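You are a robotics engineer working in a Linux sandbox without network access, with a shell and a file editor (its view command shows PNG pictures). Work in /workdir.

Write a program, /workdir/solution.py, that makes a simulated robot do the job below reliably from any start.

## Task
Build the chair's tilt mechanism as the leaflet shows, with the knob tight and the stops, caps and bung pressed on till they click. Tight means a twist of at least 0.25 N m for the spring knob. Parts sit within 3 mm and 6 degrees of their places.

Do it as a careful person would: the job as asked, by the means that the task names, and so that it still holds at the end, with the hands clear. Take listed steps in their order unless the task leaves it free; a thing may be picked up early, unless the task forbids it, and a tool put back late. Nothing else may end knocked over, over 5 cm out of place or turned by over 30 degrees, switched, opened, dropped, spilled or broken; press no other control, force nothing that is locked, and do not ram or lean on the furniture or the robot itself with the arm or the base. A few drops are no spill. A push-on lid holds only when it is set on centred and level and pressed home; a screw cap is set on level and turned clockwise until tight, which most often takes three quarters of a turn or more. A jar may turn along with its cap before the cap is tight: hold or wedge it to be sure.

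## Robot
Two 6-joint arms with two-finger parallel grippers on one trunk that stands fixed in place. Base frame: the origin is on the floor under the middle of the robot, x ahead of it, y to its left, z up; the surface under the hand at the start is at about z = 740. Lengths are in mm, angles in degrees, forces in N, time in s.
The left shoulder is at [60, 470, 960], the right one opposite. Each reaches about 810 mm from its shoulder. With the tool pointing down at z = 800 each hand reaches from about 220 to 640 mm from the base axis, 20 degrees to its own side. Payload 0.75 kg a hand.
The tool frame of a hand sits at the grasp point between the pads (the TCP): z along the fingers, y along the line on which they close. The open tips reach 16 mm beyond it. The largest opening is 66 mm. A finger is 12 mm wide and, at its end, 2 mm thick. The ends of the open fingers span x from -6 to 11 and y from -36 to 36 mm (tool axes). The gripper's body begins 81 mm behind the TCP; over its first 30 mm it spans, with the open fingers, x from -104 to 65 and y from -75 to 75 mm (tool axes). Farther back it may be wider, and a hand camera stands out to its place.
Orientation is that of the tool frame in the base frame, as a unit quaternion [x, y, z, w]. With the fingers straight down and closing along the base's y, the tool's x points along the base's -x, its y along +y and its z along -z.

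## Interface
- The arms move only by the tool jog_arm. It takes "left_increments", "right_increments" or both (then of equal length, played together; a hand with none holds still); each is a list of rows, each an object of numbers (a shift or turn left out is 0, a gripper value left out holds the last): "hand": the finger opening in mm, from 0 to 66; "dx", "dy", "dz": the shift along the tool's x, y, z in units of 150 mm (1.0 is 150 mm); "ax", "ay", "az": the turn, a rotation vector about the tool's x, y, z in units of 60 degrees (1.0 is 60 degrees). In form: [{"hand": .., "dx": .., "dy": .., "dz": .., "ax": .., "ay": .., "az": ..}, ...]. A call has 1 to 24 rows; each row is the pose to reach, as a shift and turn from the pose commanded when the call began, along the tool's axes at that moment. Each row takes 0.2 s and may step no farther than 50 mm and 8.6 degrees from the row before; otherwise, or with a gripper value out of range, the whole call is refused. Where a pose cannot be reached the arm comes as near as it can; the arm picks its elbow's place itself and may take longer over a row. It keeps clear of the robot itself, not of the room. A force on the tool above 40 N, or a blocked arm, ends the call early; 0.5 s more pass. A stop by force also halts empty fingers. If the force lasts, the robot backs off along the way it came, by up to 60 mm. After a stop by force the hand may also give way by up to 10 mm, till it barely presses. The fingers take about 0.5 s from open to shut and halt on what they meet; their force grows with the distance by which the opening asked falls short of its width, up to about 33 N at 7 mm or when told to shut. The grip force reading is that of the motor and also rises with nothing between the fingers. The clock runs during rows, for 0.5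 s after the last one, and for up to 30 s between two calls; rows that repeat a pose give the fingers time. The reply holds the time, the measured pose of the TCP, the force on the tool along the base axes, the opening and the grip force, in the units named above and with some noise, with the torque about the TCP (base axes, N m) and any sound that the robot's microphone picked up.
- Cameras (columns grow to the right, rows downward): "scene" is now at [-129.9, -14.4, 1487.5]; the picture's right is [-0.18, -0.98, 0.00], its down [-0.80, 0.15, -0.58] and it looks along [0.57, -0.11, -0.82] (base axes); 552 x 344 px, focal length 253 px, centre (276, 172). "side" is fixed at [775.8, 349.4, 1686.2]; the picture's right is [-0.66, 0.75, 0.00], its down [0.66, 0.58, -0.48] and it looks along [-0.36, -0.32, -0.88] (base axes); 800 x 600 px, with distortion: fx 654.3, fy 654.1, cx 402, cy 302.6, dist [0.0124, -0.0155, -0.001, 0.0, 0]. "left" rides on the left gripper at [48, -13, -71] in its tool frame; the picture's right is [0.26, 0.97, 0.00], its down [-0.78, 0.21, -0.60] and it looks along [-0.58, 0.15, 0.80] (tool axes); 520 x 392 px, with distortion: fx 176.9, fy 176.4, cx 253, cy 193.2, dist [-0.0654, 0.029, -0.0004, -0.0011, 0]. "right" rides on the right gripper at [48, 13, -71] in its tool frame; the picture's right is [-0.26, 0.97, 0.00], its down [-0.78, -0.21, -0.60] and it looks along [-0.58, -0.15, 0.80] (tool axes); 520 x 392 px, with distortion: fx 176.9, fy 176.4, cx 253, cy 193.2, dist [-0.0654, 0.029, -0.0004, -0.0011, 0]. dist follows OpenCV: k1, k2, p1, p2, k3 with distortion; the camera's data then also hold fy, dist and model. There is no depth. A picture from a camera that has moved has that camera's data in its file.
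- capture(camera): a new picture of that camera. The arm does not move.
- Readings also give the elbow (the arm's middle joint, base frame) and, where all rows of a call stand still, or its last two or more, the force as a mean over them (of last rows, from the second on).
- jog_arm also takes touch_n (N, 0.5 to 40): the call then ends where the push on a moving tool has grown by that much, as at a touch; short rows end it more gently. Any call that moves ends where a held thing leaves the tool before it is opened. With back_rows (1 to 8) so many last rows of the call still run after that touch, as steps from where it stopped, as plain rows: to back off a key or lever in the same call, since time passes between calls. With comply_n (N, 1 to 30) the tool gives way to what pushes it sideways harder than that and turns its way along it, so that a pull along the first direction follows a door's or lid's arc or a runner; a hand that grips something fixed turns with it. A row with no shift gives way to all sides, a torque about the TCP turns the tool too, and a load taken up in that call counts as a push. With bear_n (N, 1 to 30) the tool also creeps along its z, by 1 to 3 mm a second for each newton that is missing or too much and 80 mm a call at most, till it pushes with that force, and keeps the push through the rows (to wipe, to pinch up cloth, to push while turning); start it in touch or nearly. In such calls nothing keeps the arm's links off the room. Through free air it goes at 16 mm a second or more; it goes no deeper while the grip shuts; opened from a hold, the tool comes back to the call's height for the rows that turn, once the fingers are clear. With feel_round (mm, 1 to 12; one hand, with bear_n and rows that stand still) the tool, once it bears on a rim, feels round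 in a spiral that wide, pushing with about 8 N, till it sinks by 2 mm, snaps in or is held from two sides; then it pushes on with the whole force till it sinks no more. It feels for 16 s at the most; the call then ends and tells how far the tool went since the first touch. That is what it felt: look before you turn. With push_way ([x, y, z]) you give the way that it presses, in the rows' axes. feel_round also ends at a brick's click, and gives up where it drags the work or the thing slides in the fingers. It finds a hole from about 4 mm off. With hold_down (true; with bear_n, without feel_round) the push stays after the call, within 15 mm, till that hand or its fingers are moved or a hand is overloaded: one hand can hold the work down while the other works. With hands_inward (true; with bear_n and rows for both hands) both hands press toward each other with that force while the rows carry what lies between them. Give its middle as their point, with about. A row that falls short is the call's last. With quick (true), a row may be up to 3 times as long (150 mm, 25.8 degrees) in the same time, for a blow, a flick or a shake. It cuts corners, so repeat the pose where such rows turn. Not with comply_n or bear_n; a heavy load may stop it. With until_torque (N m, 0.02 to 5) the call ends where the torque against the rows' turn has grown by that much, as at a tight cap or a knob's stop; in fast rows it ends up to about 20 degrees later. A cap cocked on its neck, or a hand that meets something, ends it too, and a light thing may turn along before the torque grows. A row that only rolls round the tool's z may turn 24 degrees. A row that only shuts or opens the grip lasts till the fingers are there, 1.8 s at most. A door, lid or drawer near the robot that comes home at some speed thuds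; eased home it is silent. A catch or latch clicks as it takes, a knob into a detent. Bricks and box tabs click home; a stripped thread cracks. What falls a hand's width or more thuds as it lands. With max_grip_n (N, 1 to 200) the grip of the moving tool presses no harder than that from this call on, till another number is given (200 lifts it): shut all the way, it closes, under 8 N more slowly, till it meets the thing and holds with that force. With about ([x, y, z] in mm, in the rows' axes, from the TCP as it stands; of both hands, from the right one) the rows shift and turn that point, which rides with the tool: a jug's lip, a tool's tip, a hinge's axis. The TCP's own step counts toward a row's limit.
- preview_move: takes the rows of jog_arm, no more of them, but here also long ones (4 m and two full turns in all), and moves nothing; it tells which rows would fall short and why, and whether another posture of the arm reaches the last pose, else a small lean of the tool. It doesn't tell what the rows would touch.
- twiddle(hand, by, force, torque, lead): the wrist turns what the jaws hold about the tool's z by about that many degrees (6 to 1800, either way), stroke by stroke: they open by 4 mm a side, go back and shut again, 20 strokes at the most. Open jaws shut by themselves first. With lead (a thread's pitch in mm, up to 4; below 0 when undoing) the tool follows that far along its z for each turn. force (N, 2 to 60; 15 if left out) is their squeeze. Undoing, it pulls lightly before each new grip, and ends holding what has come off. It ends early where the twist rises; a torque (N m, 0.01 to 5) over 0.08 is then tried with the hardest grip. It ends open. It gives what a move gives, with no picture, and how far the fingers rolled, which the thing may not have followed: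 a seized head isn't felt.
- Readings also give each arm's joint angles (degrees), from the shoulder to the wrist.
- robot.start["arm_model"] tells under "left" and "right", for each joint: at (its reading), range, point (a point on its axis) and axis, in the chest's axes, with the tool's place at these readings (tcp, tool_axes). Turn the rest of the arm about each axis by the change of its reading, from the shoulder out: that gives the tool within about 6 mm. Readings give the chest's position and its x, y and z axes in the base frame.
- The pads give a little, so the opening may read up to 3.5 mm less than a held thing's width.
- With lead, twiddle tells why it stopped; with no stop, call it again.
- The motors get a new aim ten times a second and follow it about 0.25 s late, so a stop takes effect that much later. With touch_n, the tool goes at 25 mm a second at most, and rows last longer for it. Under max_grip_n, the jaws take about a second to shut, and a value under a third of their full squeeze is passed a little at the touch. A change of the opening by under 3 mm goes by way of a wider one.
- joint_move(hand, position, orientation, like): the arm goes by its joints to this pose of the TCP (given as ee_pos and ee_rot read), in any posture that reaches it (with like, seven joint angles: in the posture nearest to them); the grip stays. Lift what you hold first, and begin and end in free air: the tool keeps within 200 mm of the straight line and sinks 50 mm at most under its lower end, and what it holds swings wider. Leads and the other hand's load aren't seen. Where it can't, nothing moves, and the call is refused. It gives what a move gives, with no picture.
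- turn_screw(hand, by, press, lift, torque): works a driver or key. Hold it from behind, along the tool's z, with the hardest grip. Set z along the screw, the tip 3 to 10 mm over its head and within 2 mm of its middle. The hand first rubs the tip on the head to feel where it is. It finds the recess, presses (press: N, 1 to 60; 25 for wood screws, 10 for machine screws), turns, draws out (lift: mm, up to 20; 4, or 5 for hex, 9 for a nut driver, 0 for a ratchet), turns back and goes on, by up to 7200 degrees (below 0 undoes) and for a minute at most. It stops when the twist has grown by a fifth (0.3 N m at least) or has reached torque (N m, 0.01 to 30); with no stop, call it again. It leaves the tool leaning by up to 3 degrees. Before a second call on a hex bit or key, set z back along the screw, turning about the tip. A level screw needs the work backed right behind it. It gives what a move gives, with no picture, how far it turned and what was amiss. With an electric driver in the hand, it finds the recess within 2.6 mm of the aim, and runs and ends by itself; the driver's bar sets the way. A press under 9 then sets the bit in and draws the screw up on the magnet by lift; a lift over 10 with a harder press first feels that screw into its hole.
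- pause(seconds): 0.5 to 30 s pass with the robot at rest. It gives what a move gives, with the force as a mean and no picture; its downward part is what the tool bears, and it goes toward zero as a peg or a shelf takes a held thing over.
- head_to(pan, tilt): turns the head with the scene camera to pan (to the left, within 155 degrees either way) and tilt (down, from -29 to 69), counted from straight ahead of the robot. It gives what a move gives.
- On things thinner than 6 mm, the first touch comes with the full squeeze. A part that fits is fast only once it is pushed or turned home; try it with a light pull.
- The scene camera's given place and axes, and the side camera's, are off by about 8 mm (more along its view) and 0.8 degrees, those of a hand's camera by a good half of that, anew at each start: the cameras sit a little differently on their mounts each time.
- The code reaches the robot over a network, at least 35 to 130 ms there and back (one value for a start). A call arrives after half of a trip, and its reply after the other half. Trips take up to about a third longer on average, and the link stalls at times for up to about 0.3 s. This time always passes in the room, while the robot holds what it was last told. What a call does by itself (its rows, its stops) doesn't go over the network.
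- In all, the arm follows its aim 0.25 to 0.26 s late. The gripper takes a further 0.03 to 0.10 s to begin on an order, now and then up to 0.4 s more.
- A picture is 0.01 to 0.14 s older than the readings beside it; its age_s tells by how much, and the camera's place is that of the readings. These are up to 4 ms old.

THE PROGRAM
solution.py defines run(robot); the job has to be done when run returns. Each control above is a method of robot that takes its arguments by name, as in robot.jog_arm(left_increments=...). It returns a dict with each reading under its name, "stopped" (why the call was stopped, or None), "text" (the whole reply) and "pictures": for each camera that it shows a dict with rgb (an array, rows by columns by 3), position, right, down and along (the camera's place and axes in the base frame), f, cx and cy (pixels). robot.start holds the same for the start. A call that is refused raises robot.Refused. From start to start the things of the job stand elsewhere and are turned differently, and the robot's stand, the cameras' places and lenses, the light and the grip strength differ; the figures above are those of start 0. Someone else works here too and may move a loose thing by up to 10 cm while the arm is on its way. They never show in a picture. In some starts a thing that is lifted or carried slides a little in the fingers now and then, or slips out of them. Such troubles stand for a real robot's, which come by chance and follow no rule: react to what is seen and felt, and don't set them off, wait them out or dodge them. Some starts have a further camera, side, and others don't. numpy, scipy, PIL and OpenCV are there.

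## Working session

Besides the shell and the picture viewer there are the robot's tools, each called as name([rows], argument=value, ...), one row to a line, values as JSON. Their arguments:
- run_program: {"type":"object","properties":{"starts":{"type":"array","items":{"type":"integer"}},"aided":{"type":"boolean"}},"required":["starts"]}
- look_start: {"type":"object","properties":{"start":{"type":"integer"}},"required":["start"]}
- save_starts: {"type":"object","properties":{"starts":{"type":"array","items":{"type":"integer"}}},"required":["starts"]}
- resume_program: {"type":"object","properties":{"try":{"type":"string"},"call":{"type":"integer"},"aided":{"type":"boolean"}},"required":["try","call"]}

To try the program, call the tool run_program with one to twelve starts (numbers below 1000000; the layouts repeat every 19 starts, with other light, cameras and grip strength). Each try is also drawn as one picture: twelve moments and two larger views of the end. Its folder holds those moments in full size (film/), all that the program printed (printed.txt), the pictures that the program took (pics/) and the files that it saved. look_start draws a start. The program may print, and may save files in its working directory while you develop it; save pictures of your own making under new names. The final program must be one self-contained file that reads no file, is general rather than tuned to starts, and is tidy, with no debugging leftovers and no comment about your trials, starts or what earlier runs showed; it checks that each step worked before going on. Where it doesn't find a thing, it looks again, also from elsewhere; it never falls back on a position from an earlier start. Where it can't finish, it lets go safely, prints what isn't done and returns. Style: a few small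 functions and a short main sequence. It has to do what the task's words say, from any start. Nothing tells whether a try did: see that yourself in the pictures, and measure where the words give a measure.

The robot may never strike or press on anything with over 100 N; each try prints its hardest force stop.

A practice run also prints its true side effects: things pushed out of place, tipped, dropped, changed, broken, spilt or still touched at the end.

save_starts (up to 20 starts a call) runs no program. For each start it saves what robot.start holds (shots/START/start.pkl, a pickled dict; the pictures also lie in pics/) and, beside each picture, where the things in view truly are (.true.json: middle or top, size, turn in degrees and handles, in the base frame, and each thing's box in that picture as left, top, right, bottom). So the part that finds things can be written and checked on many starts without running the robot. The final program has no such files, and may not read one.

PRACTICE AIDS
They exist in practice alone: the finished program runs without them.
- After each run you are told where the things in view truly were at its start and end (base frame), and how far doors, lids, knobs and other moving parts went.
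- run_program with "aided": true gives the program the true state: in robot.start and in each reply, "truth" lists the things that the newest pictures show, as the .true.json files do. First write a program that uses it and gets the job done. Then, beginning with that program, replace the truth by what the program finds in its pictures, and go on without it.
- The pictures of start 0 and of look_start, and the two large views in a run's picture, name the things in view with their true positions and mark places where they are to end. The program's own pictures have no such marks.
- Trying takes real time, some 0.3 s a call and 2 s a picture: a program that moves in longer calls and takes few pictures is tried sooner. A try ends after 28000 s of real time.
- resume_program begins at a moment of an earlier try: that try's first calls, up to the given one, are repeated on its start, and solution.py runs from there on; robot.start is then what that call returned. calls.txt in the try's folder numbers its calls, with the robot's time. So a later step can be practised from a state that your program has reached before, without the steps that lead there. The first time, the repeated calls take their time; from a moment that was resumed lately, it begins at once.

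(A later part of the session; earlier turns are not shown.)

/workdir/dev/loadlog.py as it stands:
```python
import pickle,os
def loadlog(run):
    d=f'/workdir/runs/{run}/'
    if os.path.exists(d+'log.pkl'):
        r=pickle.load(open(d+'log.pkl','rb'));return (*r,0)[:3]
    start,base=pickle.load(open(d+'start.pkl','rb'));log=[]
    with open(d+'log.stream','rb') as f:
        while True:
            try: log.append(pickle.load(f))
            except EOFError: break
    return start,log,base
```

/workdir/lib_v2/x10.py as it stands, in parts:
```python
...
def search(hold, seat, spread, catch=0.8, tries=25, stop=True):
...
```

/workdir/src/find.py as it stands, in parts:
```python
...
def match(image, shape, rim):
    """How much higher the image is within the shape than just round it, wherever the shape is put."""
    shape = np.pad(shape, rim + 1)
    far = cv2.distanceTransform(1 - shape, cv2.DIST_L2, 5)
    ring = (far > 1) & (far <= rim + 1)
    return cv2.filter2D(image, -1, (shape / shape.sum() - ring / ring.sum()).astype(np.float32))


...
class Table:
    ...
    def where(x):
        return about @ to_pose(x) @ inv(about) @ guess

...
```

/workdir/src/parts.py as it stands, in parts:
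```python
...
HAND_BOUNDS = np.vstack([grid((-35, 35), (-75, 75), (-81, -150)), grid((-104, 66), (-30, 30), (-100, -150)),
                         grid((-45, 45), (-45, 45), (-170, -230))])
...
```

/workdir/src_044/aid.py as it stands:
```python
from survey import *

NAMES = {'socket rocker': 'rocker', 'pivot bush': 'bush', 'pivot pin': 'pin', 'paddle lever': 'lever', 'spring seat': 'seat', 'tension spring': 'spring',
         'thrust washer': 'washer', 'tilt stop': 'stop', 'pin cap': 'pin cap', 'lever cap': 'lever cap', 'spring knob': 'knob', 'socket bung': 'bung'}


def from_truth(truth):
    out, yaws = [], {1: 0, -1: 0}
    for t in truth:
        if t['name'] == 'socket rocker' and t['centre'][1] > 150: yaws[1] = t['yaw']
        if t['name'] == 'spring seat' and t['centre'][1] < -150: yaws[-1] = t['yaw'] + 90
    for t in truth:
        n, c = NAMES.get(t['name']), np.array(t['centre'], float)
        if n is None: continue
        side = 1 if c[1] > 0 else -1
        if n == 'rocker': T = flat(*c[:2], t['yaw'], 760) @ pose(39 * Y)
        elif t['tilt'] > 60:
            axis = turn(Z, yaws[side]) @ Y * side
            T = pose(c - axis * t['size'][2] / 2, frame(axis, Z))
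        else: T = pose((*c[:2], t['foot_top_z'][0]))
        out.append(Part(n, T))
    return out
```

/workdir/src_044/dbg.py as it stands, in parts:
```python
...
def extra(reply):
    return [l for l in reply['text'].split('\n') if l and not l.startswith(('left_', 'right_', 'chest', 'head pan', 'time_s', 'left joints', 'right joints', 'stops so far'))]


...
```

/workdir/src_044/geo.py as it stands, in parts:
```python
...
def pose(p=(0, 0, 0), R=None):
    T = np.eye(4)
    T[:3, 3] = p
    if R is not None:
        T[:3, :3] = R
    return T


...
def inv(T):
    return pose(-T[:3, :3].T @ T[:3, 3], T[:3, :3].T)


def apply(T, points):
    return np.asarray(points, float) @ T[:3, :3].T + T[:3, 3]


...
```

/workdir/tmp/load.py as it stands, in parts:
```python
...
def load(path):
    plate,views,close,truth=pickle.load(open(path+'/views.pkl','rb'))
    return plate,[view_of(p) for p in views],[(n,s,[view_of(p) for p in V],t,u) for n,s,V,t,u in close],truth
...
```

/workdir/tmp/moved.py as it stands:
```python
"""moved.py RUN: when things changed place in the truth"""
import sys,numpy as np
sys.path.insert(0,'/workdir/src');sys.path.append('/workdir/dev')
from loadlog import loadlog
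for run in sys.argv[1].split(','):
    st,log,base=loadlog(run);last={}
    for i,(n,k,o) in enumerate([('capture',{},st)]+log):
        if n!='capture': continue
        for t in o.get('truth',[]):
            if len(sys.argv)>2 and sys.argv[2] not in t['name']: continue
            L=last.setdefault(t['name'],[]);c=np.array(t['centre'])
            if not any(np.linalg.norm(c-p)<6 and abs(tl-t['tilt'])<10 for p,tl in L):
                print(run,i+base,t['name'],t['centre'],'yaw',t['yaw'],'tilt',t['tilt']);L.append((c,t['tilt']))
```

```bash
cd /workdir; cat > tmp/st2.py <<'E'
import glob,re,sys,numpy as np
from scipy.spatial.transform import Rotation
name=sys.argv[1]
for f in sorted(glob.glob('/workdir/runs/%s*/out.txt'%sys.argv[2])):
    rec=[];cur=None;step=None
    for l in open(f):
        if l.startswith('====='): step=l.split()[1];cur=None
        m=re.match(r'take (.*?) (left|right) ([\d.]+) \[.*?\] \[(.*)\]',l)
        if m:
            cur=None
            if m.group(1)==name:
                v=np.array(m.group(4).split(),float);R=Rotation.from_rotvec(v[3:],degrees=True).as_matrix()
                cur=[step,m.group(2)[0],m.group(3),round(np.degrees(np.arccos(-R[2,2]))),0,''];rec.append(cur)
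        if cur and re.match(r'\s+L \[',l): cur[4]+=1
        if cur and 'inhand' in l and cur[4]==1: cur[5]=re.sub(r'\s+',' ',l.strip()[7:])
    print(f[14:17]+f[23:25],' | '.join('%s%s c%s l%d L%d %s'%tuple(r) for r in rec if r[4]))
E
python tmp/st2.py stop '04[45]'; python show.py 045_start83 224,219 3 60,240,150,370
```

```text
04457 0l c6.0 l10 L2 [ 0.7 0. -1. ] 0 1 | 1l c9.0 l20 L2 [ 1.3 -0.3 0.1] 1 0 | 2r c10.0 l30 L2 [0.3 0.1 0.5] 1 0
04458 0l c11.4 l30 L2 [-1. 0.9 0.3] 1 0 | 1l c7.2 l15 L2 [-2. 0. -1.1] 1 0 | 2r c14.1 l35 L2 [0.2 0.1 1.7] 1 0
04460 0l c6.6 l5 L2 [-0. -0.1 0.6] 1 1 | 1l c7.8 l15 L2 [ 0.3 -0.2 1.1] 1 1 | 2r c12.7 l30 L2 [-0.6 -0. 1.8] 1 0
04461 0l c6.7 l15 L17 [0.6 0.9 1.2] 1 1 | 0l c5.7 l0 L2 [-0.6 -0.2 2. ] 1 1 | 1l c6.9 l10 L2 [ 0.3 0.1 -0.2] 0 0 | 2r c8.0 l20 L2 [ 0.7 -0.1 -1.3] 1 0
04462 0l c6.7 l15 L2 [-1.1 0.8 -1.2] 1 1 | 1l c6.3 l15 L2 [-1.6 0.4 -2. ] 1 1 | 2l c15.3 l35 L2 [ 0.9 -0.1 0.3] 2 0
04465 0l c10.8 l20 L2 [ 0. -0.5 0.6] 2 1 | 1r c10.8 l25 L2 [ 0.1 -0.1 0.2] 1 0 | 2r c10.2 l25 L2 [-0.6 0.1 -0.7] 1 0
04466 0l c8.7 l20 L3 [-0.2 -0.1 2.4] 0 1
04471 0l c7.3 l20 L2 [-0.1 -0. 0.2] 2 0 | 1l c10.5 l30 L2 [ 0.8 -0.5 -1.3] 1 0 | 2r c6.4 l15 L2 [ 0.7 -0.5 -1.9] 1 0
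04472 0l c5.8 l0 L2 [-0.2 -0. 0.4] 1 1 | 1l c6.1 l0 L2 [-1.3 0.2 0.9] 1 0 | 2l c14.8 l25 L2 [ 0.8 -0. -1.5] 2 1
04473 0l c6.0 l5 L2 [-0.5 1. 1.2] 0 1 | 1r c17.6 l35 L2 [-0.6 0.4 0. ] 2 0 | 2r c10.4 l25 L2 [-0.7 -0.2 -0.7] 1 1
04474 0l c5.9 l5 L2 [ 0.4 -0.6 -0.2] 1 0 | 1l c6.0 l15 L2 [ 0.6 -0.4 1.5] 2 0 | 2r c10.0 l30 L2 [ 0.2 -0.4 0.1] 1 0
04475 0l c7.3 l20 L2 [-0.1 0.5 -0.6] 1 1 | 1l c10.9 l30 L2 [0.2 0.3 0.1] 2 0 | 2r c7.3 l15 L2 [ 0.7 0.1 -0. ] 1 0
04576 0l c5.8 l10 L2 [0.5 0. 1.1] 1 1 | 1l c8.7 l20 L2 [ 1.4 -1. 0.1] 2 1 | 2r c10.1 l30 L2 [-1. -0.1 -0.7] 1 0
04578 0r c13.0 l25 L2 [ 1. 0.3 -0.9] 2 0 | 1l c10.9 l35 L2 [ 1.7 -0.1 -0.7] 2 1
04580 
04582 0l c5.7 l0 L2 [ 0.4 -0.6 1.3] 1 1 | 1l c7.4 l15 L2 [ 0.6 -1.3 1.7] 2 0 | 2l c18.2 l35 L2 [ 2.3 -0.6 -1.4] 1 0
04583 0l c7.2 l10 L2 [ 0.7 -0.4 1.1] 2 0 | 1l c6.7 l5 L2 [0.7 0.9 0. ] 1 0 | 2l c15.6 l35 L17 [-0.9 0.1 1.1] 3 1 | 2l c14.9 l35 L17 [-0.5 0.8 0.4] 0 1 | 2r c13.1 l0 L2 [-0.5 -0.2 2.2] 2 1
04585 0l c8.6 l20 L2 [-1. -0.2 -0.4] 1 1 | 1r c5.3 l0 L2 [-1.6 -0.1 0.1] 1 1 | 2r c10.3 l30 L2 [-0.7 0.5 3. ] 1 1
04586 0l c5.9 l0 L2 [-0.2 -0.3 0.7] 2 1 | 1l c6.2 l5 L2 [1. 0.5 0.8] 2 0 | 2l c17.2 l35 L2 [-0.6 -0.2 1.2] 2 0
04587 0l c7.5 l20 L2 [ 0.6 -0.6 1.8] 1 1 | 1l c11.6 l35 L2 [ 1.5 0.1 -0.2] 2 1 | 2r c9.4 l25 L2 [-0.2 -0.5 -0.4] 1 0
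04588 0l c6.7 l5 L2 [0.2 0.5 1.5] 1 0 | 1r c7.8 l15 L2 [0.1 0.4 1. ] 2 1 | 2r c10.6 l25 L2 [-0. -0. 1.1] 2 0
04589 0r c6.7 l0 L2 [-0.5 -0.1 0.9] 1 0 | 1l c9.2 l15 L2 [ 0.4 -0.2 1.7] 1 1 | 2l c13.0 l35 L2 [-0.3 -0.3 0.9] 2 0
04592 0l c6.8 l10 L2 [ 0. -0.2 0.3] 1 1 | 1r c8.9 l25 L2 [-0.7 -0.1 1.2] 1 1 | 2r c16.1 l35 L2 [-1.1 -0.4 1.1] 2 0
04593 
```

View /workdir/tmp/a.png

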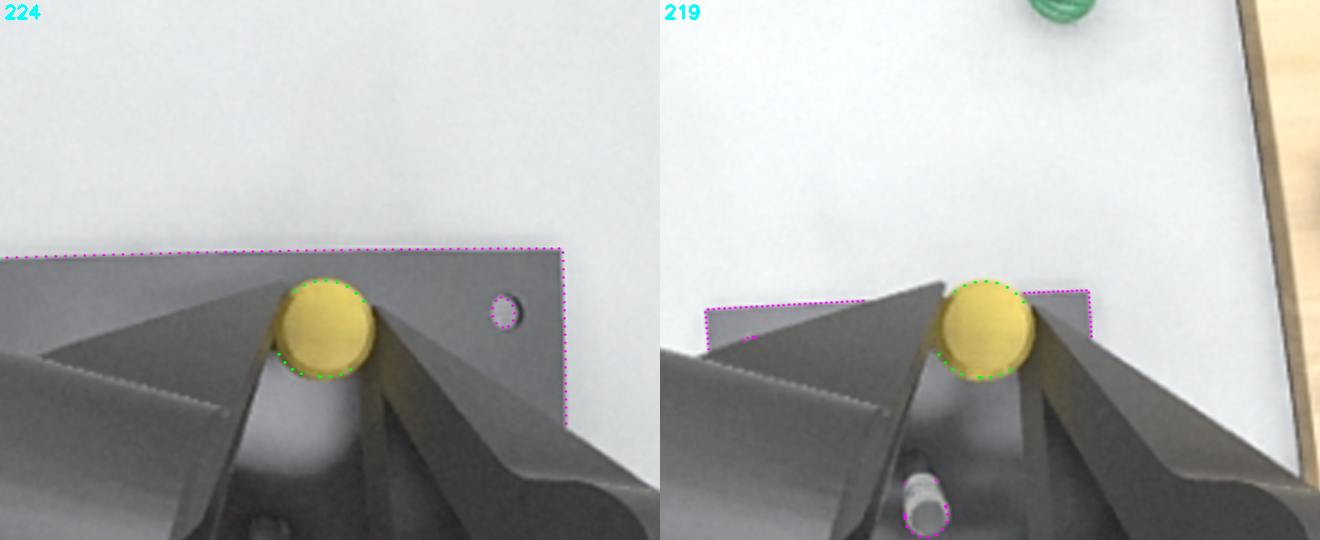

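```bash
cd /workdir; cat > tmp/e5.py <<'E'
from rp import *
import glob
for d in sorted(glob.glob('/workdir/runs/04[45]_*')):
    notes=pickle.load(open(d+'/notes.pkl','rb'));out=[]
    for n,hand,mount,gap,B in notes:
        if len(B)>1 and B[0][0]=='stop' and B[1][0]=='plate' and gap<20:
            S,P=mount@B[0][1],mount@B[1][1]
            rel=(inv(P)@S)[:3,3]
            if rel[1]>60 and 10<rel[2]<25:
                top=apply(P,(0,46,92+rel[2]-4))
                out.append('%d%s top in tool when seated %s at 8.3 %s'%(n+1,hand[0],top,apply(P,(0,46,92+rel[2]-12.3))))
    if out: print(d[14:],out)
E
cd tmp; python e5.py | cut -c1-250
```

```text
044_start57 ['305r top in tool when seated [ 64.2 -38.4 -46.6] at 8.3 [ 60.  -38.3 -39.4]']
044_start58 ['270r top in tool when seated [ 60.8 -44.3 -46.2] at 8.3 [ 56.  -44.3 -39.4]']
044_start60 ['272r top in tool when seated [ 64.5 -39.8 -45.5] at 8.3 [ 60.3 -39.8 -38.4]']
044_start61 ['463r top in tool when seated [ 61.8 -33.1 -52.4] at 8.3 [ 58.9 -33.1 -44.7]']
044_start62 ['187l top in tool when seated [ 41.5  44.2 -60.6] at 8.3 [ 36.6  44.2 -53.9]']
044_start65 ['328r top in tool when seated [ 60.3 -40.  -51.3] at 8.3 [ 56.8 -40.  -43.7]']
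044_start71 ['283r top in tool when seated [ 26.2 -46.1 -64.4] at 8.3 [ 24.  -46.1 -56.4]']
044_start72 ['229l top in tool when seated [ 28.1  44.4 -66.3] at 8.3 [ 24.6  44.4 -58.8]']
044_start73 ['257r top in tool when seated [ 68.2 -31.9 -48.7] at 8.3 [ 64.7 -31.9 -41.2]']
044_start74 ['338r top in tool when seated [ 64.5 -39.7 -46.3] at 8.3 [ 60.4 -39.7 -39.1]']
044_start75 ['348r top in tool when seated [ 27.5 -46.3 -65.9] at 8.3 [ 25.3 -46.3 -57.9]']
045_start76 ['270r top in tool when seated [ 53.5 -44.2 -52.2] at 8.3 [ 49.4 -44.2 -45. ]']
045_start82 ['278l top in tool when seated [ 40.1  45.  -59.3] at 8.3 [ 35.3  45.  -52.5]']
045_start83 ['224l top in tool when seated [ 11.    0.4 -81.3] at 8.3 [  6.2   0.5 -74.5]', '381l top in tool when seated [ 12.5   1.4 -79.8] at 8.3 [  7.8   1.3 -73. ]', '549r top in tool when seated [  2.4  44.8 -69.2] at 8.3 [  2.4  44.8 -60.9]']
045_start85 ['345r top in tool when seated [ 63.5 -39.8 -45.9] at 8.3 [ 59.3 -39.8 -38.7]']
045_start86 ['325l top in tool when seated [ 40.9  44.  -59. ] at 8.3 [ 36.2  44.1 -52.2]']
045_start87 ['268r top in tool when seated [ 39.4 -46.4 -60.2] at 8.3 [ 35.9 -46.3 -52.7]']
045_start88 ['255r top in tool when seated [ 59.  -40.  -50.8] at 8.3 [ 55.5 -40.  -43.2]']
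045_start89 ['324l top in tool when seated [ 40.1  44.  -61.3] at 8.3 [ 35.4  44.  -54.5]']
045_start92 ['262r top in tool when seated [ 69.7 -38.7 -38.8] at 8.3 [ 65.  -38.7 -32. ]']
```

```bash
cd /workdir; grep -n "TROUBLE\|NOT SEAT\|BLOCKED" runs/045_start{82,86,87,88,85,89,76,92}/out.txt | grep -v "bung cannot\|not to be found" | cut -c1-200; python - <<'E'
import sys;sys.path.insert(0,'/workdir/tmp')
from rp import *
import glob
for d in sorted(glob.glob('/workdir/runs/045_*')):
    st,log,base=loadlog(d.split('/')[-1])
    for i,(n,k,o) in enumerate(log):
        if n=='jog_arm' and 'reach' in o['text']:
            h='left' if 'left_increments' in k else 'right'
            print(d[-2:],i+1,h,o[h+'_ee_pos'],o[h+'_joint angles'],[l[:230] for l in dbg.extra(o) if 'reach' in l])
E
```

```text
runs/045_start82/out.txt:93:TROUBLE the left arm was stopped: out of reach #188
runs/045_start82/out.txt:730:TROUBLE the right arm was stopped: stopped in row 6 (right hand): the held thing left the tool; the commanded pose is now the measured one #850
runs/045_start86/out.txt:484:TROUBLE the right arm was stopped: out of reach #624
runs/045_start86/out.txt:810:   BLOCKED [ 0.4 -3.1 -4.6 -0.2  0.2  0.1] #961
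runs/045_start87/out.txt:824:TROUBLE the knob does not get tight #974
runs/045_start87/out.txt:905:TROUBLE the knob does not get tight #1103
runs/045_start87/out.txt:985:TROUBLE the knob does not get tight #1231
runs/045_start88/out.txt:88:   BLOCKED [ 2.8 -2.3  3.9  0.  -0.1 -0.3] #157
runs/045_start85/out.txt:38:TROUBLE the stop was not gripped well #104
runs/045_start85/out.txt:54:   BLOCKED [ 2.2 -2.2  8.2 -0.7 -0.4  0.2] #141
runs/045_start85/out.txt:928:TROUBLE the right arm was stopped: stopped in row 20 (right hand): the held thing left the tool; the commanded pose is now the measured one #1319
runs/045_start89/out.txt:30:TROUBLE the right arm was stopped: stopped in row 10 (right hand): the held thing left the tool; the commanded pose is now the measured one #74
runs/045_start89/out.txt:43:TROUBLE the bung was not gripped well #94
runs/045_start92/out.txt:143:   BLOCKED [-2.8 -1.5 -3.9 -0.1  0.4 -0. ] #248
82 188 left [266.2, -91.5, 814.8] [78.9, 47.2, 0.0, 71.2, -40.2, 47.3, -91.5] ["left hand out of reach, approached as far as the arm can: row 3 (row 3: the arm would meet the robot's body; short by 7.0 mm and 0.0 degrees)"]
82 198 left [332.7, 82.8, 779.3] [68.1, 38.9, 0.0, 95.5, -44.4, 51.2, -56.0] ["left hand out of reach, approached as far as the arm can: row 6 (row 6: the arm would meet the robot's body; short by 9.0 mm and 0.0 degrees)"]
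83 851 right [290.4, -101.8, 772.3] [61.5, 27.9, 0.0, 113.5, -19.5, 24.1, -135.8] ["right hand out of reach, approached as far as the arm can: row 2 (row 2: the arm would meet the robot's body; short by 6.0 mm and 0.0 degrees)"]
86 624 right [306.4, -133.7, 805.0] [62.3, 20.0, 0.0, 124.2, -58.8, 21.2, -92.1] ["right hand out of reach, approached as far as the arm can: row 2 (row 2: the arm would meet the robot's body; short by 8.0 mm and 0.0 degrees)"]
```

```bash
cd /workdir/tmp; cat > e6.py <<'E'
from rp import *
import glob,re
PTS=np.vstack([HAND_BOUNDS,[[0,0,16]]])
def P(o,h): return pose(o[h+'_ee_pos'],Rotation.from_quat(o[h+'_ee_rot']).as_matrix())
ok=[];bad=[]
for d in sorted(glob.glob('/workdir/runs/04[245]_*')):
    st,log,base=loadlog(d.split('/')[-1])
    for i,(n,k,o) in enumerate(log):
        if n!='jog_arm': continue
        h='left' if 'left_increments' in k else 'right'
        T=P(o,h)
        if "robot's body" in o['text']:
            m=re.search(r'row (\d+): the arm would meet',o['text']);rows=k[h+'_increments']
            bad.append((d[14:],i+1,h,int(m.group(1)),len(rows),T,o[h+'_elbow']))
        else: ok.append((d[14:],i+1,T))
for r,n,h,row,N,T,e in bad:
    p=apply(T,PTS);j=np.argsort(p[:,0])[:3]
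    print(r,n,h,row,N,T[:3,3],'elbow',e,' '.join('%s->%s'%(PTS[a],p[a].round()) for a in j))
A=np.array([apply(T,PTS) for _,_,T in ok])
for z0 in range(740,1000,20):
    m=(A[...,2]>z0)&(A[...,2]<=z0+20)&(np.abs(A[...,1])<260)
    x=np.where(m,A[...,0],999);i,j=np.unravel_index(x.argmin(),x.shape)
    print(z0,np.sort(x.min(1))[[0,3,10,30]].round(),ok[i][:2],PTS[j],A[i,j].round())
E
python e6.py
```

```text
044_start61 129 left 3 4 [222.8 -40.3 801.8] elbow [120.9, 237.2, 1148.0] [-104   30 -150]->[100.  24. 924.] [-104   30 -100]->[109.  17. 875.] [ -45   45 -230]->[ 119.  -15. 1015.]
044_start61 130 left 1 6 [223.1 -40.3 801.3] elbow [120.9, 237.2, 1148.0] [-104   30 -150]->[100.  24. 923.] [-104   30 -100]->[109.  17. 875.] [ -45   45 -230]->[ 119.  -15. 1014.]
044_start61 131 left 1 5 [223.2 -40.6 800.8] elbow [121.1, 236.1, 1148.1] [-104   30 -150]->[100.  23. 923.] [-104   30 -100]->[109.  17. 874.] [ -45   45 -230]->[ 119.  -15. 1014.]
044_start61 132 left 1 5 [223.1 -40.7 800.8] elbow [121.1, 236.1, 1148.1] [-104   30 -150]->[100.  23. 923.] [-104   30 -100]->[109.  16. 874.] [ -45   45 -230]->[ 119.  -15. 1014.]
044_start61 133 left 3 5 [228.1 -40.  791.3] elbow [125.0, 233.7, 1144.0] [-104   30 -150]->[105.  23. 914.] [-104   30 -100]->[113.  16. 865.] [ -45   45 -230]->[ 125.  -14. 1005.]
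044_start61 135 left 4 6 [230.  -37.7 780.1] elbow [125.9, 231.1, 1138.9] [-104   30 -150]->[106.  25. 902.] [-104   30 -100]->[115.  18. 853.] [ -45   45 -230]->[126. -12. 993.]
044_start61 136 left 3 5 [229.8 -39.3 782.1] elbow [125.9, 231.1, 1138.9] [-104   30 -150]->[105.  24. 904.] [-104   30 -100]->[115.  17. 855.] [ -45   45 -230]->[125. -14. 995.]
044_start61 137 left 1 5 [229.7 -39.5 782.3] elbow [126.2, 231.1, 1140.0] [-104   30 -150]->[105.  23. 904.] [-104   30 -100]->[114.  16. 855.] [ -45   45 -230]->[125. -14. 995.]
044_start61 138 left 1 5 [229.7 -39.6 782.4] elbow [126.2, 231.1, 1140.0] [-104   30 -150]->[105.  23. 904.] [-104   30 -100]->[114.  16. 855.] [ -45   45 -230]->[125. -14. 995.]
044_start61 145 left 4 6 [229.9 -45.2 790. ] elbow [124.0, 233.1, 1141.9] [-104   30 -150]->[104.  21. 909.] [-104   30 -100]->[114.  13. 860.] [ -45   45 -230]->[ 123.  -15. 1001.]
044_start61 146 left 1 5 [229.4 -45.2 790. ] elbow [124.0, 233.1, 1141.9] [-104   30 -150]->[104.  20. 909.] [-104   30 -100]->[114.  12. 861.] [ -45   45 -230]->[ 123.  -15. 1001.]
044_start61 147 left 1 5 [229.4 -45.2 790. ] elbow [124.9, 233.0, 1142.0] [-104   30 -150]->[104.  21. 909.] [-104   30 -100]->[114.  13. 861.] [ -45   45 -230]->[ 123.  -14. 1002.]
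044_start61 148 left 1 5 [229.4 -45.2 790.1] elbow [124.9, 233.0, 1142.0] [-104   30 -150]->[104.  21. 909.] [-104   30 -100]->[114.  13. 861.] [ -45   45 -230]->[ 123.  -14. 1002.]
044_start61 155 left 1 6 [221.7 -46.6 802.5] elbow [121.1, 233.0, 1144.0] [-104   30 -150]->[ 99.  17. 925.] [-104   30 -100]->[108.  10. 877.] [ -45   45 -230]->[ 118.  -21. 1016.]
044_start61 156 left 1 5 [221.6 -47.1 802.6] elbow [121.1, 233.0, 1144.0] [-104   30 -150]->[ 99.  17. 925.] [-104   30 -100]->[108.  10. 876.] [ -45   45 -230]->[ 118.  -21. 1016.]
044_start61 157 left 1 5 [221.6 -47.2 802.6] elbow [121.1, 233.0, 1144.0] [-104   30 -150]->[ 99.  17. 925.] [-104   30 -100]->[108.  10. 876.] [ -45   45 -230]->[ 118.  -21. 1016.]
044_start61 158 left 1 5 [221.5 -47.3 802.6] elbow [121.1, 233.0, 1144.0] [-104   30 -150]->[ 99.  17. 925.] [-104   30 -100]->[107.  10. 876.] [ -45   45 -230]->[ 118.  -21. 1016.]
044_start61 165 left 1 6 [218.2 -50.2 806.5] elbow [119.1, 232.0, 1141.9] [-104   30 -150]->[ 96.  12. 931.] [-104   30 -100]->[105.   6. 882.] [ -45   45 -230]->[ 116.  -27. 1021.]
044_start61 166 left 1 5 [218.2 -50.3 806.5] elbow [119.0, 231.0, 1142.0] [-104   30 -150]->[ 96.  12. 931.] [-104   30 -100]->[105.   6. 882.] [ -45   45 -230]->[ 116.  -27. 1021.]
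044_start61 167 left 1 5 [218.2 -50.3 806.4] elbow [119.0, 231.0, 1142.0] [-104   30 -150]->[ 96.  12. 930.] [-104   30 -100]->[105.   6. 882.] [ -45   45 -230]->[ 116.  -27. 1021.]
044_start61 168 left 1 5 [218.2 -50.3 806.4] elbow [119.0, 231.0, 1142.0] [-104   30 -150]->[ 96.  12. 930.] [-104   30 -100]->[105.   6. 882.] [ -45   45 -230]->[ 116.  -27. 1021.]
044_start61 175 left 1 6 [217.2 -45.8 807.7] elbow [118.9, 232.8, 1143.9] [-104   30 -150]->[ 95.  14. 933.] [-104   30 -100]->[103.   8. 884.] [ -45   45 -230]->[ 115.  -26. 1023.]
044_start61 176 left 1 5 [217.2 -45.8 807.7] elbow [118.9, 232.8, 1143.9] [-104   30 -150]->[ 94.  13. 933.] [-104   30 -100]->[103.   8. 884.] [ -45   45 -230]->[ 115.  -27. 1023.]
044_start61 177 left 1 5 [217.2 -45.8 807.7] elbow [118.9, 232.8, 1143.9] [-104   30 -150]->[ 94.  13. 933.] [-104   30 -100]->[103.   8. 884.] [ -45   45 -230]->[ 115.  -27. 1023.]
044_start61 178 left 1 5 [217.2 -45.8 807.7] elbow [118.9, 232.8, 1143.9] [-104   30 -150]->[ 95.  13. 933.] [-104   30 -100]->[103.   8. 884.] [ -45   45 -230]->[ 115.  -27. 1023.]
044_start61 185 left 1 6 [215.3 -45.2 809.9] elbow [118.2, 233.9, 1145.9] [-104   30 -150]->[ 93.  15. 935.] [-104   30 -100]->[101.   9. 886.] [ -45   45 -230]->[ 113.  -26. 1025.]
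044_start61 186 left 1 5 [215.2 -45.3 809.9] elbow [118.2, 233.9, 1145.9] [-104   30 -150]->[ 93.  15. 935.] [-104   30 -100]->[101.   9. 886.] [ -45   45 -230]->[ 113.  -25. 1025.]
044_start61 187 left 1 5 [215.2 -45.3 810. ] elbow [118.2, 233.9, 1145.9] [-104   30 -150]->[ 93.  15. 935.] [-104   30 -100]->[101.   9. 886.] [ -45   45 -230]->[ 113.  -25. 1025.]
044_start61 188 left 1 5 [215.1 -45.4 810. ] elbow [118.2, 233.9, 1145.9] [-104   30 -150]->[ 93.  15. 935.] [-104   30 -100]->[101.   9. 886.] [ -45   45 -230]->[ 113.  -25. 1025.]
044_start61 195 left 1 6 [207.9 -47.3 818.8] elbow [113.9, 236.0, 1149.1] [-104   30 -150]->[ 85.  13. 944.] [-104   30 -100]->[ 94.   7. 895.] [ -45   45 -230]->[ 106.  -28. 1034.]
044_start61 196 left 1 5 [207.8 -47.4 818.9] elbow [113.9, 236.0, 1149.1] [-104   30 -150]->[ 85.  13. 944.] [-104   30 -100]->[ 94.   7. 895.] [ -45   45 -230]->[ 106.  -28. 1034.]
044_start61 197 left 1 5 [207.8 -47.5 819. ] elbow [113.9, 236.0, 1149.1] [-104   30 -150]->[ 85.  13. 944.] [-104   30 -100]->[ 94.   7. 895.] [ -45   45 -230]->[ 106.  -28. 1034.]
044_start61 198 left 1 5 [207.7 -47.7 819. ] elbow [113.9, 236.0, 1149.1] [-104   30 -150]->[ 85.  12. 944.] [-104   30 -100]->[ 94.   7. 895.] [ -45   45 -230]->[ 106.  -28. 1034.]
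044_start61 205 left 1 7 [193.7 -48.7 835.6] elbow [106.1, 241.1, 1157.1] [-104   30 -150]->[ 71.  12. 960.] [-104   30 -100]->[ 80.   7. 911.] [ -45   45 -230]->[  91.  -28. 1050.]
044_start61 206 left 1 6 [193.8 -51.3 835.3] elbow [106.2, 240.0, 1157.0] [-104   30 -150]->[ 72.  11. 959.] [-104   30 -100]->[ 80.   5. 910.] [ -45   45 -230]->[  92.  -28. 1050.]
044_start61 207 left 1 6 [194.  -52.7 835.5] elbow [106.1, 240.1, 1156.1] [-104   30 -150]->[ 72.  11. 959.] [-104   30 -100]->[ 81.   4. 910.] [ -45   45 -230]->[  92.  -28. 1050.]
044_start61 208 left 1 6 [193.9 -52.7 835.3] elbow [106.1, 240.1, 1156.1] [-104   30 -150]->[ 72.  11. 959.] [-104   30 -100]->[ 80.   4. 910.] [ -45   45 -230]->[  92.  -28. 1050.]
044_start61 215 left 1 8 [184.2 -53.1 847.8] elbow [99.9, 243.2, 1160.9] [-104   30 -150]->[ 60.   8. 971.] [-104   30 -100]->[ 69.   2. 922.] [ -45   45 -230]->[  80.  -31. 1061.]
044_start61 216 left 1 6 [184.  -53.2 847.7] elbow [99.9, 243.2, 1160.9] [-104   30 -150]->[ 60.   8. 971.] [-104   30 -100]->[ 69.   2. 922.] [ -45   45 -230]->[  80.  -31. 1061.]
044_start61 217 left 1 6 [184.  -53.3 847.6] elbow [99.9, 243.2, 1160.9] [-104   30 -150]->[ 60.   8. 971.] [-104   30 -100]->[ 69.   2. 922.] [ -45   45 -230]->[  80.  -31. 1061.]
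044_start61 218 left 1 6 [184.  -53.3 847.6] elbow [99.9, 243.2, 1160.9] [-104   30 -150]->[ 60.   8. 970.] [-104   30 -100]->[ 69.   2. 922.] [ -45   45 -230]->[  79.  -31. 1061.]
044_start61 225 left 1 9 [140.4 -58.3 852.9] elbow [80.0, 243.0, 1164.0] [-104   30 -150]->[ 18.   6. 976.] [-104   30 -100]->[ 27.  -1. 927.] [ -45   45 -230]->[  38.  -33. 1067.]
044_start61 226 left 1 6 [140.4 -58.4 852.8] elbow [80.0, 243.0, 1164.0] [-104   30 -150]->[ 18.   6. 976.] [-104   30 -100]->[ 27.  -1. 927.] [ -45   45 -230]->[  38.  -33. 1067.]
044_start61 227 left 1 6 [140.5 -58.5 852.7] elbow [80.0, 243.0, 1164.0] [-104   30 -150]->[ 18.   6. 975.] [-104   30 -100]->[ 27.  -1. 927.] [ -45   45 -230]->[  37.  -33. 1066.]
044_start61 228 left 1 6 [140.5 -58.5 852.7] elbow [80.0, 243.0, 1164.0] [-104   30 -150]->[ 18.   6. 975.] [-104   30 -100]->[ 27.  -1. 927.] [ -45   45 -230]->[  37.  -33. 1066.]
044_start61 234 left 1 10 [ 62.2 -52.9 853. ] elbow [44.1, 243.2, 1165.0] [-104   30 -150]->[-62.   6. 976.] [-104   30 -100]->[-53.   1. 927.] [ -45   45 -230]->[ -44.  -34. 1066.]
044_start61 235 left 1 7 [ 62.3 -53.  852.9] elbow [44.2, 244.0, 1165.0] [-104   30 -150]->[-62.   7. 976.] [-104   30 -100]->[-53.   2. 927.] [ -45   45 -230]->[ -44.  -34. 1066.]
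044_start61 236 left 1 7 [ 62.3 -53.  852.9] elbow [44.2, 244.0, 1165.0] [-104   30 -150]->[-62.   7. 976.] [-104   30 -100]->[-53.   2. 927.] [ -45   45 -230]->[ -44.  -34. 1066.]
044_start61 237 left 1 7 [ 62.3 -52.9 852.9] elbow [44.2, 244.0, 1165.0] [-104   30 -150]->[-62.   7. 976.] [-104   30 -100]->[-53.   2. 927.] [ -45   45 -230]->[ -44.  -34. 1066.]
044_start61 243 left 1 4 [-68.3 -33.6 886.2] elbow [-15.1, 255.9, 1165.9] [-104   30 -150]->[-195.   25. 1007.] [-104   30 -100]->[-185.   20.  959.] [ -45   45 -230]->[-179.  -17. 1097.]
044_start61 244 left 1 14 [-68.3 -33.7 886.4] elbow [-15.1, 255.9, 1165.9] [-104   30 -150]->[-196.   25. 1007.] [-104   30 -100]->[-185.   20.  958.] [ -45   45 -230]->[-179.  -17. 1097.]
044_start61 245 left 5 10 [ 45.7 -39.3 851.9] elbow [40.0, 260.9, 1181.9] [-104   30 -150]->[-73.  32. 975.] [-104   30 -100]->[-65.  24. 926.] [ -35   75 -150]->[-54. -46. 991.]
044_start61 246 left 1 8 [ 45.8 -39.3 851.8] elbow [40.0, 260.9, 1181.9] [-104   30 -150]->[-73.  32. 975.] [-104   30 -100]->[-65.  24. 926.] [ -35   75 -150]->[-53. -46. 991.]
044_start61 247 left 1 8 [ 45.8 -39.3 851.8] elbow [40.0, 260.9, 1181.9] [-104   30 -150]->[-73.  32. 975.] [-104   30 -100]->[-65.  24. 926.] [ -35   75 -150]->[-53. -46. 991.]
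044_start61 258 left 1 14 [-91.2  23.9 856.5] elbow [-24.1, 286.3, 1189.1] [-104   30 -150]->[-221.   80.  976.] [-104   30 -100]->[-210.   75.  927.] [ -45   45 -230]->[-204.   40. 1066.]
044_start61 259 left 2 10 [-81.4  18.3 852.7] elbow [-18.9, 284.8, 1190.0] [-104   30 -150]->[-207.   81.  973.] [-104   30 -100]->[-197.   75.  925.] [ -45   45 -230]->[-190.   41. 1064.]
044_start61 260 left 1 10 [-81.4  18.3 852.7] elbow [-18.9, 284.8, 1190.0] [-104   30 -150]->[-207.   81.  973.] [-104   30 -100]->[-197.   75.  925.] [ -45   45 -230]->[-190.   41. 1064.]
044_start61 261 left 1 10 [-81.4  18.3 852.7] elbow [-18.9, 284.8, 1190.0] [-104   30 -150]->[-207.   81.  974.] [-104   30 -100]->[-197.   75.  925.] [ -45   45 -230]->[-189.   41. 1064.]
044_start61 262 left 2 4 [-90.4  27.2 853.3] elbow [-24.1, 288.0, 1190.9] [-104   30 -150]->[-220.   84.  972.] [-104   30 -100]->[-209.   79.  924.] [ -45   45 -230]->[-203.   44. 1063.]
044_start61 263 left 2 4 [-90.4  27.3 853.3] elbow [-24.1, 288.0, 1190.9] [-104   30 -150]->[-220.   84.  972.] [-104   30 -100]->[-209.   78.  924.] [ -45   45 -230]->[-203.   44. 1063.]
044_start61 264 left 3 4 [-90.4  27.3 853.2] elbow [-24.1, 288.0, 1190.9] [-104   30 -150]->[-220.   84.  972.] [-104   30 -100]->[-209.   78.  924.] [ -45   45 -230]->[-203.   44. 1063.]
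044_start61 266 left 2 4 [-89.5  28.7 853.5] elbow [-24.1, 288.0, 1190.9] [-104   30 -150]->[-220.   84.  972.] [-104   30 -100]->[-209.   79.  924.] [ -45   45 -230]->[-203.   44. 1063.]
044_start61 267 left 2 4 [-89.8  28.3 853.4] elbow [-24.1, 288.0, 1190.9] [-104   30 -150]->[-220.   84.  972.] [-104   30 -100]->[-209.   79.  924.] [ -45   45 -230]->[-203.   44. 1063.]
044_start61 268 left 1 14 [-90.6  25.9 852.8] elbow [-24.1, 288.0, 1190.9] [-104   30 -150]->[-220.   83.  972.] [-104   30 -100]->[-209.   78.  923.] [ -45   45 -230]->[-203.   44. 1063.]
044_start61 269 left 1 10 [-90.6  25.9 852.7] elbow [-24.1, 288.0, 1190.9] [-104   30 -150]->[-221.   83.  971.] [-104   30 -100]->[-209.   78.  923.] [ -45   45 -230]->[-203.   44. 1062.]
044_start61 270 left 1 10 [-90.6  25.9 852.7] elbow [-24.1, 288.0, 1190.9] [-104   30 -150]->[-220.   84.  971.] [-104   30 -100]->[-209.   78.  923.] [ -45   45 -230]->[-203.   45. 1062.]
044_start61 271 left 1 10 [-90.6  25.9 852.7] elbow [-24.1, 288.0, 1190.9] [-104   30 -150]->[-220.   84.  971.] [-104   30 -100]->[-209.   78.  923.] [ -45   45 -230]->[-203.   45. 1062.]
044_start61 272 left 1 4 [-90.6  25.9 852.7] elbow [-24.1, 288.0, 1190.9] [-104   30 -150]->[-220.   84.  971.] [-104   30 -100]->[-209.   78.  923.] [ -45   45 -230]->[-203.   46. 1062.]
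044_start61 275 left 3 4 [-90.6  26.  852.7] elbow [-24.1, 287.9, 1191.1] [-104   30 -150]->[-221.   84.  971.] [-104   30 -100]->[-209.   78.  922.] [ -45   45 -230]->[-203.   46. 1062.]
044_start61 276 left 1 4 [-90.6  26.  852.7] elbow [-24.1, 287.9, 1191.1] [-104   30 -150]->[-221.   84.  971.] [-104   30 -100]->[-209.   78.  922.] [ -45   45 -230]->[-203.   46. 1062.]
044_start61 277 left 1 4 [-90.6  26.  852.7] elbow [-24.1, 287.9, 1191.1] [-104   30 -150]->[-221.   84.  971.] [-104   30 -100]->[-209.   78.  922.] [ -45   45 -230]->[-203.   46. 1062.]
044_start61 278 left 1 14 [-90.6  26.  852.7] elbow [-24.1, 287.9, 1191.1] [-104   30 -150]->[-220.   84.  971.] [-104   30 -100]->[-209.   78.  923.] [ -45   45 -230]->[-203.   45. 1062.]
044_start61 279 left 1 10 [-90.6  26.  852.7] elbow [-24.1, 287.9, 1191.1] [-104   30 -150]->[-220.   84.  971.] [-104   30 -100]->[-209.   78.  923.] [ -45   45 -230]->[-203.   45. 1062.]
044_start61 280 left 1 10 [-90.6  26.  852.7] elbow [-24.1, 287.9, 1191.1] [-104   30 -150]->[-220.   84.  971.] [-104   30 -100]->[-209.   78.  923.] [ -45   45 -230]->[-203.   45. 1062.]
044_start61 281 left 1 10 [-90.6  26.  852.7] elbow [-24.1, 287.9, 1191.1] [-104   30 -150]->[-220.   84.  971.] [-104   30 -100]->[-209.   78.  923.] [ -45   45 -230]->[-203.   45. 1062.]
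044_start61 282 left 1 4 [-90.6  26.  852.7] elbow [-24.1, 287.9, 1191.1] [-104   30 -150]->[-220.   84.  971.] [-104   30 -100]->[-209.   78.  923.] [ -45   45 -230]->[-203.   45. 1062.]
044_start61 283 left 3 4 [-90.6  26.  852.7] elbow [-24.1, 287.9, 1191.1] [-104   30 -150]->[-220.   84.  971.] [-104   30 -100]->[-209.   78.  923.] [ -45   45 -230]->[-203.   45. 1062.]
044_start61 284 left 3 4 [-90.6  26.  852.7] elbow [-24.1, 287.9, 1191.1] [-104   30 -150]->[-220.   84.  971.] [-104   30 -100]->[-209.   78.  923.] [ -45   45 -230]->[-203.   45. 1062.]
044_start61 286 left 2 4 [-90.6  26.  852.7] elbow [-24.1, 287.9, 1191.1] [-104   30 -150]->[-220.   84.  971.] [-104   30 -100]->[-209.   78.  923.] [ -45   45 -230]->[-203.   45. 1062.]
044_start61 287 left 2 4 [-90.6  26.  852.7] elbow [-24.1, 287.9, 1191.1] [-104   30 -150]->[-220.   84.  971.] [-104   30 -100]->[-209.   78.  923.] [ -45   45 -230]->[-203.   45. 1062.]
044_start61 288 left 1 14 [-90.6  26.  852.7] elbow [-24.1, 287.9, 1191.1] [-104   30 -150]->[-220.   84.  971.] [-104   30 -100]->[-209.   78.  923.] [ -45   45 -230]->[-203.   45. 1062.]
044_start61 289 left 1 10 [-90.6  26.  852.7] elbow [-24.1, 287.9, 1191.1] [-104   30 -150]->[-220.   84.  971.] [-104   30 -100]->[-209.   78.  923.] [ -45   45 -230]->[-203.   45. 1062.]
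044_start61 290 left 1 10 [-90.6  26.  852.7] elbow [-24.1, 287.9, 1191.1] [-104   30 -150]->[-220.   84.  971.] [-104   30 -100]->[-209.   78.  923.] [ -45   45 -230]->[-203.   45. 1062.]
044_start61 291 left 1 10 [-90.6  26.  852.7] elbow [-24.1, 287.9, 1191.1] [-104   30 -150]->[-220.   84.  971.] [-104   30 -100]->[-209.   78.  923.] [ -45   45 -230]->[-203.   45. 1062.]
044_start61 292 left 1 4 [-90.6  26.  852.7] elbow [-24.1, 287.9, 1191.1] [-104   30 -150]->[-220.   84.  971.] [-104   30 -100]->[-209.   78.  923.] [ -45   45 -230]->[-203.   45. 1062.]
044_start61 294 left 3 4 [-90.6  26.  852.7] elbow [-24.1, 287.9, 1191.1] [-104   30 -150]->[-220.   84.  971.] [-104   30 -100]->[-209.   78.  923.] [ -45   45 -230]->[-203.   45. 1062.]
044_start61 295 left 3 4 [-90.6  26.  852.7] elbow [-24.1, 287.9, 1191.1] [-104   30 -150]->[-220.   84.  971.] [-104   30 -100]->[-209.   78.  923.] [ -45   45 -230]->[-203.   45. 1062.]
044_start61 296 left 2 4 [-90.6  26.  852.7] elbow [-24.1, 287.9, 1191.1] [-104   30 -150]->[-220.   84.  971.] [-104   30 -100]->[-209.   78.  923.] [ -45   45 -230]->[-203.   45. 1062.]
044_start61 297 left 2 4 [-90.6  26.  852.7] elbow [-24.1, 287.9, 1191.1] [-104   30 -150]->[-220.   84.  971.] [-104   30 -100]->[-209.   78.  923.] [ -45   45 -230]->[-203.   45. 1062.]
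044_start61 303 left 2 5 [279.5 123.7 766.1] elbow [151.9, 304.1, 1200.0] [-104   30 -150]->[152. 181. 887.] [-104   30 -100]->[162. 175. 838.] [ -45   45 -230]->[171. 143. 978.]
044_start61 392 left 2 4 [230.4 -79.1 763.6] elbow [151.0, 207.0, 1087.1] [ 35  75 -81]->[154. -87. 851.] [  35   75 -150]->[158. -77. 919.] [-35  75 -81]->[167. -19. 840.]
044_start61 393 left 2 4 [230.4 -79.1 763.5] elbow [151.0, 207.0, 1087.1] [ 35  75 -81]->[154. -87. 850.] [  35   75 -150]->[158. -77. 919.] [-35  75 -81]->[167. -19. 840.]
044_start61 764 right 2 3 [ 214.7 -139.3  771.4] elbow [136.9, -329.9, 1221.0] [ -35  -75 -150]->[ 137. -213.  905.] [  35  -75 -150]->[ 138. -145.  924.] [-35 -75 -81]->[ 138. -194.  839.]
044_start61 766 right 2 5 [ 215.7 -138.9  770.6] elbow [136.9, -329.1, 1220.1] [ -35  -75 -150]->[ 137. -213.  904.] [  35  -75 -150]->[ 138. -145.  923.] [-35 -75 -81]->[ 138. -193.  837.]
044_start71 60 right 4 5 [226.2  74.4 818.6] elbow [124.2, -244.1, 1156.1] [  35   75 -150]->[121.  25. 944.] [  45   45 -230]->[ 131.  -24. 1014.] [ 35  75 -81]->[132.  50. 881.]
044_start72 566 right 2 3 [226.5 -94.8 772.9] elbow [140.2, -308.0, 1206.9] [  35  -75 -150]->[ 145. -103.  923.] [ 35 -75 -81]->[148. -85. 857.] [ -35  -75 -150]->[ 148. -171.  905.]
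044_start72 568 right 1 2 [225.8 -95.1 769. ] elbow [141.9, -306.0, 1205.0] [  35  -75 -150]->[ 146. -104.  920.] [ 35 -75 -81]->[148. -85. 854.] [ -35  -75 -150]->[ 148. -171.  901.]
044_start72 570 right 2 5 [226.  -94.8 769.1] elbow [141.9, -306.0, 1205.0] [  35  -75 -150]->[ 146. -104.  920.] [ 35 -75 -81]->[148. -85. 854.] [ -35  -75 -150]->[ 149. -171.  901.]
044_start72 571 right 1 6 [226.  -94.8 769.2] elbow [141.9, -306.0, 1205.0] [  35  -75 -150]->[ 146. -104.  920.] [ 35 -75 -81]->[148. -85. 854.] [ -35  -75 -150]->[ 149. -171.  902.]
045_start82 188 left 3 5 [266.2 -91.5 814.8] elbow [110.0, 214.0, 1120.1] [-104   30 -150]->[ 95. -66. 881.] [ -45   45 -230]->[ 96. -72. 981.] [-104  -30 -150]->[112.  -9. 875.]
045_start82 198 left 6 7 [332.7  82.8 779.3] elbow [146.9, 252.0, 1155.9] [ -45  -45 -230]->[160.  72. 943.] [-104  -30 -150]->[164.  48. 846.] [-104   30 -150]->[188.  -7. 852.]
045_start83 851 right 2 5 [ 290.4 -101.8  772.3] elbow [151.9, -300.0, 1196.8] [-104  -30 -150]->[ 154. -158.  884.] [-104  -30 -100]->[ 167. -149.  836.] [ -45  -45 -230]->[ 173. -128.  978.]
045_start86 624 right 2 5 [ 306.4 -133.7  805. ] elbow [134.0, -329.0, 1220.9] [-104  -30 -150]->[ 145. -180.  882.] [ -45  -45 -230]->[ 147. -159.  981.] [-104  -30 -100]->[ 168. -170.  839.]
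740 [209. 226. 228. 230.] ('044_start61', 767) [ 0  0 16] [ 209. -149.  751.]
760 [208. 208. 227. 230.] ('045_start82', 195) [-104  -30 -100] [208.  63. 775.]
780 [181. 187. 188. 220.] ('044_start74', 182) [  66   30 -150] [181. 100. 800.]
800 [174. 181. 187. 201.] ('042_start2', 145) [-104   30 -100] [174.  23. 819.]
820 [-87. -87. 138. 155.] ('044_start61', 285) [ 0  0 16] [-87.  24. 837.]
840 [-83. -50.   9. 147.] ('044_start61', 257) [ 0  0 16] [-83.  23. 844.]
860 [-65.  95. 110. 130.] ('044_start61', 242) [ 0  0 16] [-65. -35. 870.]
880 [ 90.  94. 101. 125.] ('044_start61', 201) [-104   30 -100] [ 90.   8. 899.]
900 [-181. -181.   80.  133.] ('044_start61', 273) [-35  75 -81] [-181.   -2.  919.]
920 [-209. -209. -160.   70.] ('044_start61', 273) [-104   30 -100] [-209.   78.  922.]
940 [-185. -115.  -75.   84.] ('044_start61', 242) [-104   30 -100] [-185.   20.  958.]
960 [-221. -220.  -44.   70.] ('044_start61', 273) [-104   30 -150] [-221.   84.  971.]
980 [-197. -197. -173.   79.] ('044_start61', 273) [ -35   75 -150] [-197.    7.  986.]
```

```bash
cd /workdir; sed -n 735,1075p runs/045_start87/out.txt | grep -E "stroke|TROUBLE|=====|TRUE|seated|rolled|pulled|take" | cut -c1-120 | head -64; python tmp/moved.py 045_start87 knob | tail -5;python tmp/moved.py 045_start87 plate
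```

```text
     pulled [-1.6  1.3 12.3] [] #837
     rolled [-1.1  0.3 13.1] [] #848
     pulled [-1.3  0.4 13.3] [] #849
===== 13 secure #850
stroke 294 True 46.5 90.7 0.11
stroke 295 True 46.8 89.7 0.11
stroke 294 True 47.3 88.7 0.1
stroke 295 True 48.1 87.6 0.12
stroke 295 True 47.8 86.6 0.12
stroke 295 True 46.8 85.6 0.08
stroke 276 False 46.5 84.6 -0.69
stroke 12 False 46.5 84.6 -0.71
stroke 17 False 46.8 84.5 -0.56
stroke 20 False 46.8 84.5 -0.6
stroke 4 False 47.3 84.4 -0.7
stroke 17 False 46.8 84.4 -0.86
stroke 4 False 47.6 84.4 -0.65
stroke 6 False 46.5 84.4 -0.51
stroke 14 False 46.8 84.3 -0.83
stroke 5 False 46.8 84.3 -0.57
   seated [-0.7  0.3 -0.1 -0.  -0.  -0. ] [19 23] [0.7]
TROUBLE the knob does not get tight #974
===== 13 secure #974
stroke 9 False 46.3 84.3 -0.66
stroke 18 False 46.8 84.2 -0.83
stroke 4 False 48.1 84.2 -0.64
stroke 3 False 46.3 84.2 -0.49
stroke 4 False 48.4 84.2 -0.64
stroke 3 False 48.6 84.2 -0.58
stroke 3 False 48.1 84.1 -0.56
stroke 3 False 45.5 84.1 -0.46
stroke 3 False 48.4 84.1 -0.62
stroke 4 False 48.1 84.1 -0.63
stroke 3 False 48.1 84.1 -0.62
stroke 4 False 48.1 84.1 -0.62
stroke 3 False 45.5 84.1 -0.44
stroke 4 False 48.6 84.1 -0.66
stroke 3 False 48.1 84.0 -0.65
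stroke 3 False 48.4 84.0 -0.62
   seated [ 0.2  0.9 -0.2 -0.   0.  -0. ] [17 20] [0.8]
TROUBLE the knob does not get tight #1103
===== 13 secure #1103
stroke 4 False 48.4 84.0 -0.64
stroke 3 False 46.3 84.0 -0.53
stroke 3 False 44.7 84.0 -0.45
stroke 3 False 48.1 84.0 -0.56
stroke 3 False 46.8 84.0 -0.58
stroke 3 False 48.4 84.0 -0.56
stroke 2 False 46.8 84.0 -0.48
stroke 2 False 46.8 84.0 -0.46
stroke 3 False 46.8 83.9 -0.45
stroke 2 False 46.8 83.9 -0.48
stroke 3 False 46.8 83.9 -0.44
stroke 3 False 46.8 83.9 -0.44
stroke 3 False 47.1 83.9 -0.49
stroke 3 False 46.8 83.9 -0.67
stroke 4 False 46.8 83.9 -0.59
stroke 7 False 46.8 83.9 -0.47
   seated [ 0.  -0.1  0.1  0.  -0.  -0. ] [16 23] [0.7]
TROUBLE the knob does not get tight #1231
===== 13 secure #1231
stroke 4 False 46.8 83.8 -0.54
stroke 6 False 46.8 83.8 -0.56
stroke 9 False 46.8 83.8 -0.52
045_start87 1039 spring knob [445.0, -127.0, 835.0] yaw 170.0 tilt 0
045_start87 1119 spring knob [440.0, -132.0, 835.0] yaw 169.0 tilt 0
045_start87 1151 spring knob [436.0, -137.0, 835.0] yaw 167.0 tilt 0
045_start87 1224 spring knob [433.0, -143.0, 835.0] yaw 157.0 tilt 0
045_start87 1333 spring knob [430.0, -149.0, 835.0] yaw 149.0 tilt 0
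045_start87 0 cheek plate [508.0, -50.0, 786.0] yaw -105.0 tilt 0
045_start87 96 cheek plate [406.0, -108.0, 786.0] yaw -106.0 tilt 0
045_start87 827 cheek plate [404.0, -115.0, 786.0] yaw -92.0 tilt 0
045_start87 1006 cheek plate [401.0, -121.0, 786.0] yaw -94.0 tilt 0
045_start87 1086 cheek plate [397.0, -126.0, 786.0] yaw -95.0 tilt 0
045_start87 1128 cheek plate [392.0, -130.0, 786.0] yaw -96.0 tilt 0
045_start87 1224 cheek plate [387.0, -135.0, 786.0] yaw -99.0 tilt 0
```

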